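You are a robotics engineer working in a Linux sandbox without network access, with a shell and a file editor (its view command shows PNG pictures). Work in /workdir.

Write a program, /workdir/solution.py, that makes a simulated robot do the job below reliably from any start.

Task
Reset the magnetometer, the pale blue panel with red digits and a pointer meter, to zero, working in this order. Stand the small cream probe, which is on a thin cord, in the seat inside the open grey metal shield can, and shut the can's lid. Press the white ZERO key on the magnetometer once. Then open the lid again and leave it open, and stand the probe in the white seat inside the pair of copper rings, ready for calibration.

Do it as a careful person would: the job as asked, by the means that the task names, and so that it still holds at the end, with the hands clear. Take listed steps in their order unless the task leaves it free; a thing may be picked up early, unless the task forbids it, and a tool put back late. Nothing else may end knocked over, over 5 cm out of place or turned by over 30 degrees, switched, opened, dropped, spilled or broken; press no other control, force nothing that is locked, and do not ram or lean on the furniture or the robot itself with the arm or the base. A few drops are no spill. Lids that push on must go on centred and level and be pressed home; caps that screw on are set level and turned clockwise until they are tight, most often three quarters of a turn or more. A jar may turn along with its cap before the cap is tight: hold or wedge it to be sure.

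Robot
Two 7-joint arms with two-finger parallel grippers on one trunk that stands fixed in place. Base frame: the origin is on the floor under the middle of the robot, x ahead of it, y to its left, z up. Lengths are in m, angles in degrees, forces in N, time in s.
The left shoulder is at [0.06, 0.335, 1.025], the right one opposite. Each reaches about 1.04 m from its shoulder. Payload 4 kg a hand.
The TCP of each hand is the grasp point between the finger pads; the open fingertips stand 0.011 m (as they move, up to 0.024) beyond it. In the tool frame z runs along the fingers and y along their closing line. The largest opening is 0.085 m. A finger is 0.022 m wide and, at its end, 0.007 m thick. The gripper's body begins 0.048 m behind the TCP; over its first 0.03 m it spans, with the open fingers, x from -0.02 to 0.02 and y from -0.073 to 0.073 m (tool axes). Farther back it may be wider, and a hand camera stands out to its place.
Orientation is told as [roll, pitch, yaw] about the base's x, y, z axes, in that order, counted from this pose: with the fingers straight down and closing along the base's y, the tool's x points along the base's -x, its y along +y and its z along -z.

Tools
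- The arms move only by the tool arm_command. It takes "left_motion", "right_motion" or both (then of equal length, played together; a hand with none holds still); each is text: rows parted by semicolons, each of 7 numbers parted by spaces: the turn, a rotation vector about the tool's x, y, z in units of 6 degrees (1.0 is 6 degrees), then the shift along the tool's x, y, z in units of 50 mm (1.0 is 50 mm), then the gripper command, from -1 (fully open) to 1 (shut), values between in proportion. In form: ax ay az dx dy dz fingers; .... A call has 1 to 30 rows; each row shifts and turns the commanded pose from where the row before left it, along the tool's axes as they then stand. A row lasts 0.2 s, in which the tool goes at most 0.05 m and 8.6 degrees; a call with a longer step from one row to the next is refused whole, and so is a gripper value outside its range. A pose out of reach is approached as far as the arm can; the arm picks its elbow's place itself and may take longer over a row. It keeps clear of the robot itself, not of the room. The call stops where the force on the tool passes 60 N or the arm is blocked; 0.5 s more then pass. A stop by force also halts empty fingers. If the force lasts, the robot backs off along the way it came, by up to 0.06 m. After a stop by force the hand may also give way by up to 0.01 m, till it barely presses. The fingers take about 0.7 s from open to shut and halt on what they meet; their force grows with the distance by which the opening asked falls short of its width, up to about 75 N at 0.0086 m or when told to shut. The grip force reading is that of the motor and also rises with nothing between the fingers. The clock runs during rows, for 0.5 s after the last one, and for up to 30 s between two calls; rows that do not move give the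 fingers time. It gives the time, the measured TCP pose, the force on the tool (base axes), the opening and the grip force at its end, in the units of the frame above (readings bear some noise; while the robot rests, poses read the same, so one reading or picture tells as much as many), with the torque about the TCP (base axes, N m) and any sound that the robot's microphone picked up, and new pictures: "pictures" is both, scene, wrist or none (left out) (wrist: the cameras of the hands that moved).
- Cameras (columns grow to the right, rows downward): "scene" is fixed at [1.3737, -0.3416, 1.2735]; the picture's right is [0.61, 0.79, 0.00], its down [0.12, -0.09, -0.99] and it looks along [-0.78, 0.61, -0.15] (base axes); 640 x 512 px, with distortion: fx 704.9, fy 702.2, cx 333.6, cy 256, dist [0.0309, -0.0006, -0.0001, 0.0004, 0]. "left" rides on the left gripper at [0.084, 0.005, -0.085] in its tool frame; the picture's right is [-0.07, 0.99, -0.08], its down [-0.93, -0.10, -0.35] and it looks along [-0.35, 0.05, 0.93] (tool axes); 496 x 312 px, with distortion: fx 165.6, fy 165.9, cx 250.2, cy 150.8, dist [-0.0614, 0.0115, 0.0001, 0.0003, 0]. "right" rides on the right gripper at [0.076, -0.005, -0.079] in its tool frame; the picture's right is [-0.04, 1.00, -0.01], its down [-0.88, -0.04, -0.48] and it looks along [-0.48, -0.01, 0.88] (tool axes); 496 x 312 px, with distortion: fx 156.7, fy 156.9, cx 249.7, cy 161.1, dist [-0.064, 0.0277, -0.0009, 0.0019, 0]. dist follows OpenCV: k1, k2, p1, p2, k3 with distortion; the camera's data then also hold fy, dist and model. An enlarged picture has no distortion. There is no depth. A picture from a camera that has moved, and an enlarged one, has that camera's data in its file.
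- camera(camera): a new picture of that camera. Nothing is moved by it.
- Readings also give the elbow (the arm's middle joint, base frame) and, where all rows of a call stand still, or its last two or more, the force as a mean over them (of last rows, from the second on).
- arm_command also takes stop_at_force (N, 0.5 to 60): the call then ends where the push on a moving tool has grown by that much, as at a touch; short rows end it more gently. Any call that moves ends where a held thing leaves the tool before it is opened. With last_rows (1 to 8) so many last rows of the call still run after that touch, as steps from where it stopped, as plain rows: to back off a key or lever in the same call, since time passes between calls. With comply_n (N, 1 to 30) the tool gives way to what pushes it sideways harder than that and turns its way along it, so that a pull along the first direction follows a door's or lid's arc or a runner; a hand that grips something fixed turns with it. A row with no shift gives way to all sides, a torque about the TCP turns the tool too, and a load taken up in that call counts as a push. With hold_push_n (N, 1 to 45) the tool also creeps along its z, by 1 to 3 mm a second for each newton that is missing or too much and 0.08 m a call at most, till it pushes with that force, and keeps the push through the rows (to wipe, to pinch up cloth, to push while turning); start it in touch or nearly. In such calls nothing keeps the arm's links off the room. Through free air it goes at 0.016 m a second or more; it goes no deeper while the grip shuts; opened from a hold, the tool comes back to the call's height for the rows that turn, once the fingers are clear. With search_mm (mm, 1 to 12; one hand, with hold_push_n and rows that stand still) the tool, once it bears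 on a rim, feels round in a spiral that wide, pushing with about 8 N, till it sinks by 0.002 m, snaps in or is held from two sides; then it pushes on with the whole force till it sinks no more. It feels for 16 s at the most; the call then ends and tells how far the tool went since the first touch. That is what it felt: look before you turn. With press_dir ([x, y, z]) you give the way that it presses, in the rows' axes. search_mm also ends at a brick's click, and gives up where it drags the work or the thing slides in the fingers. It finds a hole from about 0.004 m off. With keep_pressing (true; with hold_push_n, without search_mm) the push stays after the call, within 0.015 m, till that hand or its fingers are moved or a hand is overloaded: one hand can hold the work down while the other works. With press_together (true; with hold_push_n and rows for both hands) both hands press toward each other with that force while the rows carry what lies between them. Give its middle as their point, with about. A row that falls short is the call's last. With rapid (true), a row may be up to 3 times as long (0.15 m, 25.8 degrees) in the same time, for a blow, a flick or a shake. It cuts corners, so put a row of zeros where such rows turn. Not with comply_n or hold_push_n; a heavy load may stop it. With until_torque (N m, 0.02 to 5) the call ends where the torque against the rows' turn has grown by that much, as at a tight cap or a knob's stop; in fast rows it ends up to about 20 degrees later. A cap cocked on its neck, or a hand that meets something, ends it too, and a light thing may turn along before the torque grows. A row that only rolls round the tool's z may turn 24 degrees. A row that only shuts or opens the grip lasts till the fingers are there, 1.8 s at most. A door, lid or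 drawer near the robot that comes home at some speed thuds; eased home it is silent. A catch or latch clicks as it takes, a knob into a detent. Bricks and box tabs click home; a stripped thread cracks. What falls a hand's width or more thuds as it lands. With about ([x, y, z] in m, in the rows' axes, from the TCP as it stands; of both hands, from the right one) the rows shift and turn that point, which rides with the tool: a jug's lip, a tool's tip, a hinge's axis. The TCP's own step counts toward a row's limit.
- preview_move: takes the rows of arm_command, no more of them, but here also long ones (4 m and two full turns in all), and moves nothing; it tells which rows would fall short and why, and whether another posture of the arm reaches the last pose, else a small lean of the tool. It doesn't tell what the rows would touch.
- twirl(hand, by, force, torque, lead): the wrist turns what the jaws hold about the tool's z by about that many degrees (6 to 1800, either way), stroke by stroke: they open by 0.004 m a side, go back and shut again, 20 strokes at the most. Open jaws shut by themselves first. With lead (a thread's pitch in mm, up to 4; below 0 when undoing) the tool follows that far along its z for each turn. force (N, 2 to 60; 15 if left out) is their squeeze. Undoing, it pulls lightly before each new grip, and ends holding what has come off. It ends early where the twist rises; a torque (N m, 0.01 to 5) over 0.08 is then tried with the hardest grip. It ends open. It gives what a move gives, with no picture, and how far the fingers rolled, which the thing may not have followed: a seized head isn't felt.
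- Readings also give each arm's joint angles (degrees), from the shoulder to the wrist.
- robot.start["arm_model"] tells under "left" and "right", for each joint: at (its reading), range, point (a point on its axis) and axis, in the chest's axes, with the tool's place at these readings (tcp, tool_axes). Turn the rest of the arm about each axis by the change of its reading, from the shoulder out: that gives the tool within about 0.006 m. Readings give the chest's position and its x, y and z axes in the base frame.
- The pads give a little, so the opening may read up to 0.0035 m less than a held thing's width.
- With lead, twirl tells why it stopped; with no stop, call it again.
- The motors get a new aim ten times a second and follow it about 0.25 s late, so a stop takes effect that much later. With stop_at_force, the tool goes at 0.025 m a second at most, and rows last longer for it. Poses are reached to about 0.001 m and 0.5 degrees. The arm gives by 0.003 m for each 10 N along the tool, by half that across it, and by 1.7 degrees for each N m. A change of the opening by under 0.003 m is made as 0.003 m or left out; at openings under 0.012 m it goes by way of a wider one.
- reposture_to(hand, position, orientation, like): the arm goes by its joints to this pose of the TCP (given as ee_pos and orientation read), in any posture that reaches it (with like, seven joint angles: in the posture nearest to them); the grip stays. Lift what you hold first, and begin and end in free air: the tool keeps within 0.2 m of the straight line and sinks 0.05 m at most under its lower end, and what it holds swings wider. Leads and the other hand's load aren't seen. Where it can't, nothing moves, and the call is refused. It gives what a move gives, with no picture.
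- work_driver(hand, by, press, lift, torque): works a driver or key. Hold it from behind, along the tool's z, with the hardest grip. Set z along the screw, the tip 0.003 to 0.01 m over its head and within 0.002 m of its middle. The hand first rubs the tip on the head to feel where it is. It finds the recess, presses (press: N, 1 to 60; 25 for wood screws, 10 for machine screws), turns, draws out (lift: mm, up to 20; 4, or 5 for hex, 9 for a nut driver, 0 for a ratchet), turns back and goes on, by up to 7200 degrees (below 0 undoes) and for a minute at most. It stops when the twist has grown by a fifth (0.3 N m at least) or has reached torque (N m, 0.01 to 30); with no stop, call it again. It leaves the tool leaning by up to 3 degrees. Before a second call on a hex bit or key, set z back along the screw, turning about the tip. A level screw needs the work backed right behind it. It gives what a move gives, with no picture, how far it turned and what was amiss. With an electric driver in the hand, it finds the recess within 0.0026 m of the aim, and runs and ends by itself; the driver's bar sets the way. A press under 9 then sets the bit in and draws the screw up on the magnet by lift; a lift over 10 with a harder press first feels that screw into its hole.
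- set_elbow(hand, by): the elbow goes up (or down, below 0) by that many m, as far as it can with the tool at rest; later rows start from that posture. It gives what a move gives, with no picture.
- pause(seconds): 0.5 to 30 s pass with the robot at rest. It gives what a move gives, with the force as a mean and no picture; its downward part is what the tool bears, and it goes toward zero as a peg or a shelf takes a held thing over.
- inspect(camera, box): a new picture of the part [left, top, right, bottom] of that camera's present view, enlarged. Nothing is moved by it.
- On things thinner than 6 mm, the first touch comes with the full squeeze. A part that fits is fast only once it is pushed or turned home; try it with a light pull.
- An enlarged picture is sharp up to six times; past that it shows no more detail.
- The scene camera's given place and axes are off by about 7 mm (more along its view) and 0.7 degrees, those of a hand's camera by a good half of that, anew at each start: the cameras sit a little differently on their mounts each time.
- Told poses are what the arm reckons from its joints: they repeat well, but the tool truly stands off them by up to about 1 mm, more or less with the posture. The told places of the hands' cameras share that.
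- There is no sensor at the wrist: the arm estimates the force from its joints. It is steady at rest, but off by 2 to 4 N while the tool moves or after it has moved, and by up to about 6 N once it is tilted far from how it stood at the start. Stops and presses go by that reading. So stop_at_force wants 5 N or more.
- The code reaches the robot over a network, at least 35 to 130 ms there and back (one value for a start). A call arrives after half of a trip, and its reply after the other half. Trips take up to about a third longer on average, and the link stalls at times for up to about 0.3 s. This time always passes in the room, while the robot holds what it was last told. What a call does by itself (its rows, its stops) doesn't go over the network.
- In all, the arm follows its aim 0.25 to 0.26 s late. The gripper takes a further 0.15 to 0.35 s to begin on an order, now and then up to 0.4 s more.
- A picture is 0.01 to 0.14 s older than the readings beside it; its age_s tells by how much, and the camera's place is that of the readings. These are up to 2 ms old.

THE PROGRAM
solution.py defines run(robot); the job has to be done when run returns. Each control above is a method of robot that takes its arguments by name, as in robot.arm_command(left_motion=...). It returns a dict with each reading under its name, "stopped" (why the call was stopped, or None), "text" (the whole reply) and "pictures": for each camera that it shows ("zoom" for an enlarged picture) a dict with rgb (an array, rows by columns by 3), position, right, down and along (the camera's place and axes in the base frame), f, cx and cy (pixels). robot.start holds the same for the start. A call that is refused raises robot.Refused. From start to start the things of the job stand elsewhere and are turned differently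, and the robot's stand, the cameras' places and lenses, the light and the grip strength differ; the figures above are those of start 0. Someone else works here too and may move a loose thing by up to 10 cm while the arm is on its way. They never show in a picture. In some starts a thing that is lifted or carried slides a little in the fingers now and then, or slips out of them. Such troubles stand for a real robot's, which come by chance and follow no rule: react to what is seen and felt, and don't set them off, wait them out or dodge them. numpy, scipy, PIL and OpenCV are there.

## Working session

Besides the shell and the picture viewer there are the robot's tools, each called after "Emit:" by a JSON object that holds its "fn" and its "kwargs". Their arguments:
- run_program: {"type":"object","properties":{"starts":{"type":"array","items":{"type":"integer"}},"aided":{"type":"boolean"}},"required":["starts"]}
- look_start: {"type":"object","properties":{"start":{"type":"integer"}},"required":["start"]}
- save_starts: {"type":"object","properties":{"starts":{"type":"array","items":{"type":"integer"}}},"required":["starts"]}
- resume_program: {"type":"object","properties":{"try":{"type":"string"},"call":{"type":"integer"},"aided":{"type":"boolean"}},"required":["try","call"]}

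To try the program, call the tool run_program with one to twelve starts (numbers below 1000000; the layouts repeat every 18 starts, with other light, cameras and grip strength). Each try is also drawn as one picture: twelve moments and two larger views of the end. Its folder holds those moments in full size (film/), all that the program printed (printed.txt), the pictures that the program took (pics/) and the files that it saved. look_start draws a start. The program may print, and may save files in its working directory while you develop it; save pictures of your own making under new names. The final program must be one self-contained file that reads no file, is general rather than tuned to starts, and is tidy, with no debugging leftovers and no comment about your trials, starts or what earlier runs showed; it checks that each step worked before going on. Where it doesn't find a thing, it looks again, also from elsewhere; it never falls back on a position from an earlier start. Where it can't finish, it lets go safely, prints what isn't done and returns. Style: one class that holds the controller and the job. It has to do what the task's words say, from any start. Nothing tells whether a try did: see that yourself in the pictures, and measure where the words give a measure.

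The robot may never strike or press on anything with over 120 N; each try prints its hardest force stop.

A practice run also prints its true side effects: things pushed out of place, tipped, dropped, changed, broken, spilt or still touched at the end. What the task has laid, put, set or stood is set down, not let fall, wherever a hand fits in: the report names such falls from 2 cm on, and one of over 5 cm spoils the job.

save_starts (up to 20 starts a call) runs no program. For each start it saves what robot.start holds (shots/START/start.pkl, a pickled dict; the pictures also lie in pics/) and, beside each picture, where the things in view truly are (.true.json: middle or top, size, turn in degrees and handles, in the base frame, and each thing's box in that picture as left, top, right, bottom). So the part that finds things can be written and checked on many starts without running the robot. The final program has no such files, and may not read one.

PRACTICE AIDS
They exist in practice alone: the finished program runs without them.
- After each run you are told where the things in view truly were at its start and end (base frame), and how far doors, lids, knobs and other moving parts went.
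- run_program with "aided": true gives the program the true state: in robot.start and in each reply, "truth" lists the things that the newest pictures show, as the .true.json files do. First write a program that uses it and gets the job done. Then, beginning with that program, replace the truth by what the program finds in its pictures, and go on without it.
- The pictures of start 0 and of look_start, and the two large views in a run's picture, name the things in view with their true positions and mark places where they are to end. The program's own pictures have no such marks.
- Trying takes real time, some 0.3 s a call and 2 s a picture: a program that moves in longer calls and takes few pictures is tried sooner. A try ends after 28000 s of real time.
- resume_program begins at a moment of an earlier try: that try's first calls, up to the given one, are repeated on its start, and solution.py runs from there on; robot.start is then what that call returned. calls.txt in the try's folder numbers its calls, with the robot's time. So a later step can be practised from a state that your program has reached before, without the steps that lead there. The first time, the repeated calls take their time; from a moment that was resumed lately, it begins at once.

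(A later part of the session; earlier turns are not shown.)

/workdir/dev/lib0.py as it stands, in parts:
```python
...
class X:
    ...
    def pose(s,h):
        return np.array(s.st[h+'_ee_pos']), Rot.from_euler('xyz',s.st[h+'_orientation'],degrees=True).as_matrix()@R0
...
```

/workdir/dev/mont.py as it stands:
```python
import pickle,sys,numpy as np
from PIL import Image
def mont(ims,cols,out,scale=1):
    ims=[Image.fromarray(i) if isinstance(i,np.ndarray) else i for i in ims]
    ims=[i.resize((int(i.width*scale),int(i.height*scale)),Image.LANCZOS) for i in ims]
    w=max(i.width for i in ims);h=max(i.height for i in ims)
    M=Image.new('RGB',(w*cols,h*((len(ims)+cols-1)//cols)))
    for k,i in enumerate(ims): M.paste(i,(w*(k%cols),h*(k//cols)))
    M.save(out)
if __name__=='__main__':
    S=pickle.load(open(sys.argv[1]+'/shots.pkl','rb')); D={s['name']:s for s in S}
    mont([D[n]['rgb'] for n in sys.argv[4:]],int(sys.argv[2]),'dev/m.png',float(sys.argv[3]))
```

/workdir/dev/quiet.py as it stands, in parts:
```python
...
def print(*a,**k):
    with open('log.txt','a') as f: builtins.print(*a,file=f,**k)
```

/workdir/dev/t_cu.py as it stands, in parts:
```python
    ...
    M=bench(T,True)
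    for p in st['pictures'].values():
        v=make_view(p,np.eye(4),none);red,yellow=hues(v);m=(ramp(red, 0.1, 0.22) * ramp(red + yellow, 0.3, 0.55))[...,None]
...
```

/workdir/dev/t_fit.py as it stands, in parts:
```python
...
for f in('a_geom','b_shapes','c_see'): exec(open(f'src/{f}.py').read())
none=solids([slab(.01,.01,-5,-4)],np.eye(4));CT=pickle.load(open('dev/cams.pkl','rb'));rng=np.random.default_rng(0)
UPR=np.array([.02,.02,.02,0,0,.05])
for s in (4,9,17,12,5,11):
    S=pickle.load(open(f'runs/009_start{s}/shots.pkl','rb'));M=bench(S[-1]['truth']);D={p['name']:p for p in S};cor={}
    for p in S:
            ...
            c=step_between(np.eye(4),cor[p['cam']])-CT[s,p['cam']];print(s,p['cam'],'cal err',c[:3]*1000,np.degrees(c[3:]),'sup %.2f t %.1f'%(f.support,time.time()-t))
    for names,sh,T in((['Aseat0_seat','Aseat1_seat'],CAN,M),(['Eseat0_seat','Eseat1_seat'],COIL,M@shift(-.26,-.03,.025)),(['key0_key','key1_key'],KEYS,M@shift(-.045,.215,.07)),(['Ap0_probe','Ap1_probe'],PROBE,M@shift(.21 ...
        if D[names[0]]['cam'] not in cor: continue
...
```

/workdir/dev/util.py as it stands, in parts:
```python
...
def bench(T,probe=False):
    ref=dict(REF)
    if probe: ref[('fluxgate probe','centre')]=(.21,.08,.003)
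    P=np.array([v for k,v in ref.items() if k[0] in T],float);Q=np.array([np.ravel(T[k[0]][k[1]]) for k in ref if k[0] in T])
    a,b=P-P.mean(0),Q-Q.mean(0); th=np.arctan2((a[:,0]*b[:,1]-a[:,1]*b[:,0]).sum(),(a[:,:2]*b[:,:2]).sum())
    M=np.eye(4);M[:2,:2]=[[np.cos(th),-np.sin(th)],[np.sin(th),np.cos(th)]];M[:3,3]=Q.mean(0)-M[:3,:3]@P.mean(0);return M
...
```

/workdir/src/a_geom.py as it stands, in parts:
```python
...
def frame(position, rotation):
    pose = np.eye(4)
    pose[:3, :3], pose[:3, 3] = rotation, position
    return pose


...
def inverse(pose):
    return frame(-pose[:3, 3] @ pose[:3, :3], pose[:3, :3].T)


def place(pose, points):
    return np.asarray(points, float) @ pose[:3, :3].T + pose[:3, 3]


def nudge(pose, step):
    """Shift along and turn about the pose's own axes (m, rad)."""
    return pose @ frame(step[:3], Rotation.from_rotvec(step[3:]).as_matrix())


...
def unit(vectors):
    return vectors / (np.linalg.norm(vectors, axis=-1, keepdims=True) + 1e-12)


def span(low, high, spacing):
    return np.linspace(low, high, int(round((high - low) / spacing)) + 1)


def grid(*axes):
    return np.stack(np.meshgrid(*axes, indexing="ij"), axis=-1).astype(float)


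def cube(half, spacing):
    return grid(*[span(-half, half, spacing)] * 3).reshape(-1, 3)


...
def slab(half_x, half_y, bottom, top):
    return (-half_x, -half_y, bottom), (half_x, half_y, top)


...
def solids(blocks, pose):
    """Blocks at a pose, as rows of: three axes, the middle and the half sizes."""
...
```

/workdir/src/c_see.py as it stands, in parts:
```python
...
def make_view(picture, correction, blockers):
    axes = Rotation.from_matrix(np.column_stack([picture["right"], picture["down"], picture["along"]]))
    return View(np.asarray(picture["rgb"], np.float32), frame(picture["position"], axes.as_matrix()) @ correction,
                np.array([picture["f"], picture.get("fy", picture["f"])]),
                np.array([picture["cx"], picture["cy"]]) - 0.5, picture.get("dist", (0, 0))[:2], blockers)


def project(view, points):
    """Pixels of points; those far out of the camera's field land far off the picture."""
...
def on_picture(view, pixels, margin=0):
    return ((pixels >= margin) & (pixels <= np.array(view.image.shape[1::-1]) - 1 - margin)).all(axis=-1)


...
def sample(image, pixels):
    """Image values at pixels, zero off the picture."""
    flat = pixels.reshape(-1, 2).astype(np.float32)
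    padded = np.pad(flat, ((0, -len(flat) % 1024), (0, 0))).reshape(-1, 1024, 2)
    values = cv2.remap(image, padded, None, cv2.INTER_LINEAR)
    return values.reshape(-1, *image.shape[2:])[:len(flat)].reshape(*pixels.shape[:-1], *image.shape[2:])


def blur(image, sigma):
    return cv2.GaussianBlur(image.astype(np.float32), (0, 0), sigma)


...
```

View /workdir/dev/m.png

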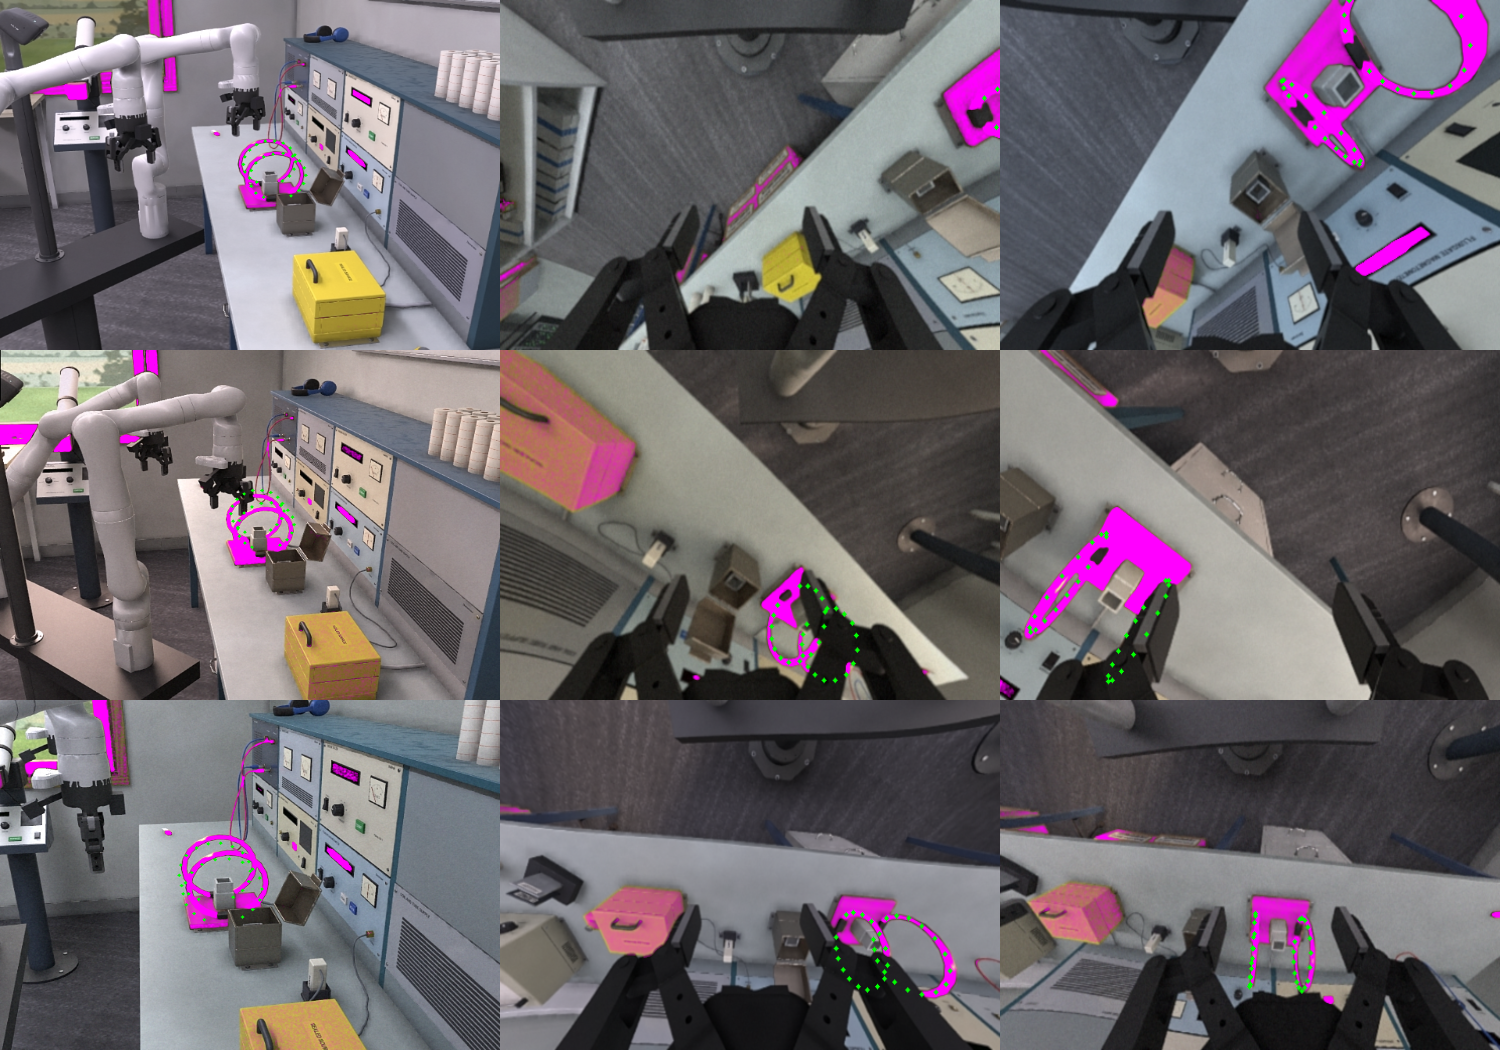

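```bash
cd /workdir && cat > dev/t_w.py <<'E'
from util import *
for f in('a_geom','b_shapes'): exec(open(f'src/{f}.py').read())
SH={'left':np.array([.06,.335,1.025]),'right':np.array([.06,-.335,1.025])}
def posture(hand,pose):
    reach=place(pose,(0,0,-.309))-SH[hand];d=np.linalg.norm(reach);side=unit(np.cross(UP,reach))
    dip=np.arccos(np.clip((d*d+.314**2-.421**2)/(2*d*.314),-1,1))
    fore=Rotation.from_rotvec(side*dip).apply(reach/d)@pose[:3,:3]
    return d,np.degrees(np.arccos(fore[2])),np.degrees(np.arctan2(fore[1],fore[0]))
out=[]
for s in sorted(int(x) for x in os.listdir('shots')):
    st=pickle.load(open(f'shots/{s}/start.pkl','rb'));T={}
    for f in glob.glob(f'shots/{s}/pics/*.true.json'): T.update({t['name']:t for t in json.load(open(f))['things']})
    M=bench(T,True);o=f'{s} y{np.degrees(np.arctan2(M[1,0],M[0,0])):.0f}'
    for h in SH:
        P=frame(st[h+'_ee_pos'],Rotation.from_euler('xyz',st[h+'_orientation'],degrees=True).as_matrix()@np.diag([-1,1,-1]))
        o+=' '+str(np.round(place(inverse(M),P[:3,3])[:2]*100).astype(int))
        if s in(0,3,6,21): print(s,h,np.array(posture(h,P)),st[h+'_joint angles'][4:])
    out.append(o)
print(' | '.join(out))
E
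python3 dev/t_w.py; grep -h "go" runs/009_start11/log.txt | sed 's/err mm.*q / q /' | awk 'NR%4==0' | cut -c1-130
```

```text
0 left [  0.57  99.65 168.18] [-0.1, 99.8, -166.8]
0 right [  0.71 115.39 138.37] [2.3, 114.7, 138.0]
3 left [   0.65  108.14 -139.62] [0.1, 108.2, 140.2]
3 right [  0.57 104.37 154.19] [6.4, 104.9, 146.6]
6 left [   0.59  100.12 -146.8 ] [0.5, 100.2, 147.1]
6 right [   0.59  100.24 -139.07] [-3.4, 100.5, -133.9]
21 left [   0.63  108.63 -145.07] [0.1, 108.8, 145.9]
21 right [  0.58 100.5  165.99] [20.7, 104.6, 143.0]
0 y-40 [ -3 -19] [ 28 -42] | 1 y-42 [-11 -19] [ 29 -41] | 2 y-50 [-13 -17] [ 21 -34] | 3 y-96 [-15 -34] [ 14 -37] | 4 y-42 [ -6 -14] [ 18 -38] | 5 y-91 [-15 -38] [ 13 -38] | 6 y-87 [-16 -37] [ 55 -43] | 7 y-94 [-20 -33] [ 17 -31] | 8 y-49 [-17 -18] [ 16 -39] | 9 y-87 [-18 -39] [ 11 -40] | 10 y-83 [-20 -37] [ 54 -44] | 11 y-87 [-18 -33] [ 13 -38] | 12 y-39 [ -2 -19] [ 20 -44] | 13 y-43 [ -9 -17] [ 29 -39] | 14 y-48 [-14 -16] [ 22 -41] | 15 y-42 [ -1 -17] [ 23 -44] | 16 y-38 [ -4 -16] [ 20 -42] | 17 y-132 [-21 -39] [  9 -15] | 18 y-40 [ -8 -14] [ 19 -45] | 19 y-42 [ -8 -19] [ 20 -44] | 20 y-50 [-21 -19] [ 52 -67] | 21 y-96 [-20 -36] [ 18 -29] | 22 y-42 [ -9 -15] [ 22 -41] | 23 y-91 [-14 -37] [ 56 -41] | 24 y-87 [-19 -38] [ 55 -43] | 25 y-94 [-23 -34] [ 50 -38] | 26 y-49 [-12 -17] [ 26 -36] | 27 y-87 [-16 -38] [ 14 -42] | 28 y-83 [-20 -36] [ 54 -44] | 29 y-87 [-18 -33] [ 52 -42] | 30 y-39 [ -2 -19] [ 30 -42] | 31 y-43 [-11 -17] [ 19 -41] | 32 y-48 [-11 -15] [ 17 -37] | 33 y-42 [ -2 -17] [ 28 -38] | 34 y-38 [ -6 -16] [ 30 -40] | 35 y-132 [-30 -36] [  7 -18] | 53 y-132 [-31 -37] [ 12 -19] | 71 y-132 [-32 -37] [  2 -26]
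right go [ 0.06   -0.1265  0.1807]  q [50.9, 12.4, 20.4, 99.4, 24.9, 35.3, -45.4] t 9.9
right go [0.2098 0.0616 0.1724]  q [15.2, 28.3, 10.2, 80.0, -2.4, 27.4, -3.6] t 17.6
right go [ 0.0018 -0.0185  0.0934]  q [55.1, 33.7, 32.1, 90.5, 12.9, 19.9, -41.2] t 23.4
right go [0.     0.1284 0.1993]  q [38.0, 44.4, 23.6, 51.2, 3.5, 40.3, -26.6] t 29.8
right go [ 0.04   -0.1099  0.2268]  q [60.4, 11.3, 26.3, 99.3, -140.6, -32.6, 120.1] t 49.0
right go [-0.0387  0.1796  0.0772]  q [21.0, 54.3, -8.7, 57.2, -141.1, -17.1, 143.5] t 56.4
right go [-0.0387  0.1716  0.0772]  q [21.6, 53.4, -7.5, 59.1, -139.1, -15.6, 140.6] t 59.7
right go [-0.     -0.0739  0.1127]  q [23.7, 34.9, -30.1, 115.6, -57.3, -62.2, 39.3] t 77.5
right go [ 0.2853 -0.2934  0.289 ]  q [-54.3, 23.2, -86.1, 70.9, -156.0, -105.4, 155.6] t 94.3
left go [-0.2    -0.1565  0.2057]  q [46.8, 3.5, 14.1, 104.4, 32.5, 42.7, -54.7] t 107.0
left go [ 0.0014 -0.0151  0.2847]  q [42.0, 40.0, 3.1, 33.9, 23.6, 77.6, -42.2] t 116.0
STOPPED stopped in row 4 (left hand): the force on the tool changed by as much as was asked; the commanded pose now lies on the ro
```

```bash
cd /workdir && cat > dev/t_col.py <<'E'
from util import *
for f in('a_geom','b_shapes','c_see','d_find'): exec(open(f'src/{f}.py').read())
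none=solids([slab(.01,.01,-5,-4)],np.eye(4));CT=pickle.load(open('dev/cams.pkl','rb'))
def rel(c,t):
    r,g,b=np.log(c+15)-np.log(t+15);return '%3.0f %3.0f %3.0f'%(100*(r+g)/2,100*(r-b),100*(r-g))
print('L, r-b, r-g: top | front | side | canwall | caninside | meter | coil seat top | scene top | scene side')
for s in (4,9,17,12,5,11):
    S=pickle.load(open(f'runs/009_start{s}/shots.pkl','rb'));M=bench(S[-1]['truth']);D={p['name']:p for p in S[::-1]}
    V=lambda n:make_view(D[n],nudge(np.eye(4),CT[s,D[n]['cam']]),none)
    def at(n,p): v=V(n);return sample(blur(v.image,1),project(v,place(M,[p])))[0]
    def tab(v):
        px=project(v,place(M,grid(span(-.3,.3,.01),span(-.15,.15,.01),[-.05]).reshape(-1,3)));c=sample(v.image,px[on_picture(v,px)]);c=c[c[:,2]>np.median(c[:,2])];return np.median(c,axis=0)
    t=tab(V('calW'));ts=tab(make_view(pickle.load(open(f'shots/{s}/start.pkl','rb'))['pictures']['scene'],np.eye(4),none))
    print(s,t.astype(int),' | '.join([rel(at(n,p),t) for n,p in(('Ap0_probe',(.21,.08,.048)),('Ap0_probe',(.21,.066,.035)),('Ap0_probe',(.224,.08,.01)),('calW',(.05,0,.02)),('calW',(0,.045,.04)),('calW',(.055,.222,.135)),('calW',(-.2385,-.03,.04)))]+[rel(at('AprobeS',p),ts) for p in((.21,.08,.048),(.21,.08,.015))]))
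o=[]
for s in sorted(int(x) for x in os.listdir('shots')):
    st=pickle.load(open(f'shots/{s}/start.pkl','rb'));T={}
    for f in glob.glob(f'shots/{s}/pics/*.true.json'): T.update({t['name']:t for t in json.load(open(f))['things']})
    M=bench(T,True)
    for c in('left','right'):
        v=make_view(st['pictures'][c],np.eye(4),none);t=tab(v);k=sample(blur(v.image,1),project(v,place(M,cube(.008,.004)+(.21,.08,.045))));k=k[k.sum(1).argmax()]
        if k.sum()>t.sum()*.8:o.append(rel(k,t))
print(' | '.join(o))
E
python3 dev/t_col.py 2>/dev/null
```

```text
L, r-b, r-g: top | front | side | canwall | caninside | meter | coil seat top | scene top | scene side
4 [136 149 156]  33  11   6 |  19  11   6 |  19  12   6 | -61   9   4 | -49  29  13 |   0  13   5 | -35   8   5 |  30  12   5 | -16  12   4
9 [138 158 157]  41  17  18 |  26  16  18 |  -0  18  19 | -57   8   3 | -48  29  14 |   0  14   6 | -31   5   3 |  33  12   5 | -11  15   5
17 [128 138 140]  33  14   8 |  22  15   9 |  -3  14   8 | -62   8   3 | -46  30  14 |   9  15   7 | -24   6   5 |  34  14   7 |   3  17   7
12 [108 115 107]  42  16   8 |  32  18   9 |  -2  18   7 | -59   5   2 | -47  23  13 |  26  10   4 | -38   3   3 |  34   7   3 | -17   9   4
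5 [96 97 94]  66  11   3 |  61  13   3 |  20  22   6 | -65   2   1 | -57  24  11 |  33  11   4 | -35   2   2 |  33   9   3 | -16  23   6
11 [126 131 130]  33  17   7 |  22  15   7 | -13  20   6 | -73  10   6 | -64  28  14 |   6  10   4 | -45   9   4 |  14  12   5 | -32  19   6
 31  10   4 |  28   9   5 |  27   8   5 |  27   8   5 |  25  13   7 |  28   8   2 |  22  13   5 |  19  15   6 |  44  11   5 |  -9  12   7 |  33   9   5 |  29  11   5 |  35  13  12 |  19  10   4 |  32   9   3 |  32   9   4 |  34  13   7 |  28  13   6 |  49   9   4 |  48   8   3 |  29  12   5 |  28  12   5 |  19  12   5 |  19  13   6 |  32  14   7 |  29  14   7 |  21  12   6 |  19  12   5 |  32  10   6 |  33  11   7 |  41  11   6 |  28  11   7 |  27   9   5 |  34  10   6 |  33  11   4 |  35  13   4 |  42  12   5 |  49   9   3 |  28   8   4 |  28   9   4 |  35  13   5 |  36  14   6 |  37  11   4 |  22  10   5 |  25  13   6 |  36  14   5 |  36  12   5 |  29  11   4 |  27  13   5 |  40  14   5 |  27  10   4 |  25  12   5
```

```bash
cd /workdir && grep -h STOPPED runs/009_start11/log.txt | sort -u | cut -c1-500; grep -h -B1 -A3 "heard" runs/009_start4/log.txt | cut -c1-200 | head -30; python3 - <<'E'
import json,glob,sys
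sys.path.insert(0,'/workdir/dev')
from util import *
T={}
for f in glob.glob('/workdir/shots/2/pics/*.true.json'): T.update({t['name']:t for t in json.load(open(f))['things']})
M=bench(T,True)
for n,t in T.items():
    if 'handles' in t: print(n,np.round((np.linalg.inv(M)@[*t['handles'][0],1])[:3]*1000))
E
```

```text
STOPPED stopped in row 10 (right hand): the force on the tool changed by as much as was asked; the commanded pose now lies on the row's line, as far along as the tool got
STOPPED stopped in row 2 (right hand): the force on the tool passed its limit at 69 N (the readings are from after the stop); the commanded pose is now the measured one
STOPPED stopped in row 3 (right hand): the force on the tool passed its limit at 88 N (the readings are from after the stop); the commanded pose is now the measured one
STOPPED stopped in row 4 (left hand): the force on the tool changed by as much as was asked; the commanded pose now lies on the row's line, as far along as the tool got
STOPPED stopped in row 5 (right hand): the force on the tool passed its limit at 85 N (the readings are from after the stop); the commanded pose is now the measured one
swing 27.2 28.4 [-3.2 -6.6  9. ] [ 0.1 -1.6  1.6] 0.0598 []
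swing 0.0 0.4 [ -4.3 -14.4   8.3] [-0.2 -2.8  0.2] 0.0598 ['heard: click']
Bend [330, 254, 390, 314] (512, 640, 3) 6019.9 81.0 112.4
grip 0.075 0.0756 0.1
left go [ 0.     -0.1089  0.1127] err mm [ 0.8082  3.3753 -2.693 ] deg 0.93 F [ 0.3796 -2.2149 -0.5   ] q [-4.5, 31.1, -60.3, 143.8, 82.8, 98.7, -164.2] t 44.5
--
chest axes: [[1.0, 0.0, 0.0001], [0.0, 1.0, 0.0001], [-0.0001, -0.0001, 1.0]]
heard: click
stopped in row 10 (left hand): the force on the tool changed by as much as was asked; the commanded pose now lies on the row's line, as far along as the tool got
left go [-0.0513  0.1716  0.0772] err mm [ 0.1846  1.2777 -0.7126] deg 0.45 F [ 0.0228 -2.267  -0.8   ] q [-69.0, 32.5, -52.5, 120.2, 130.9, 31.7, -119.8] t 59.5
left go [-0.0513  0.1016  0.1772] err mm [-0.1041 -0.4354  0.6874] deg 0.22 F [ 0.2457 -2.0663 -0.9   ] q [-69.0, 5.2, -44.2, 121.6, 93.1, 8.5, -94.7] t 61.3
shield can lid [ -0. 134. 150.]
magnetometer zero key [-45. 215.  70.]
radiation counter volts dial [-105.  207.  292.]
radiation counter power switch [-215.  212.  271.]
radiation counter count key [ 15. 215. 282.]
magnetometer coil dial [-135.  207.   80.]
```

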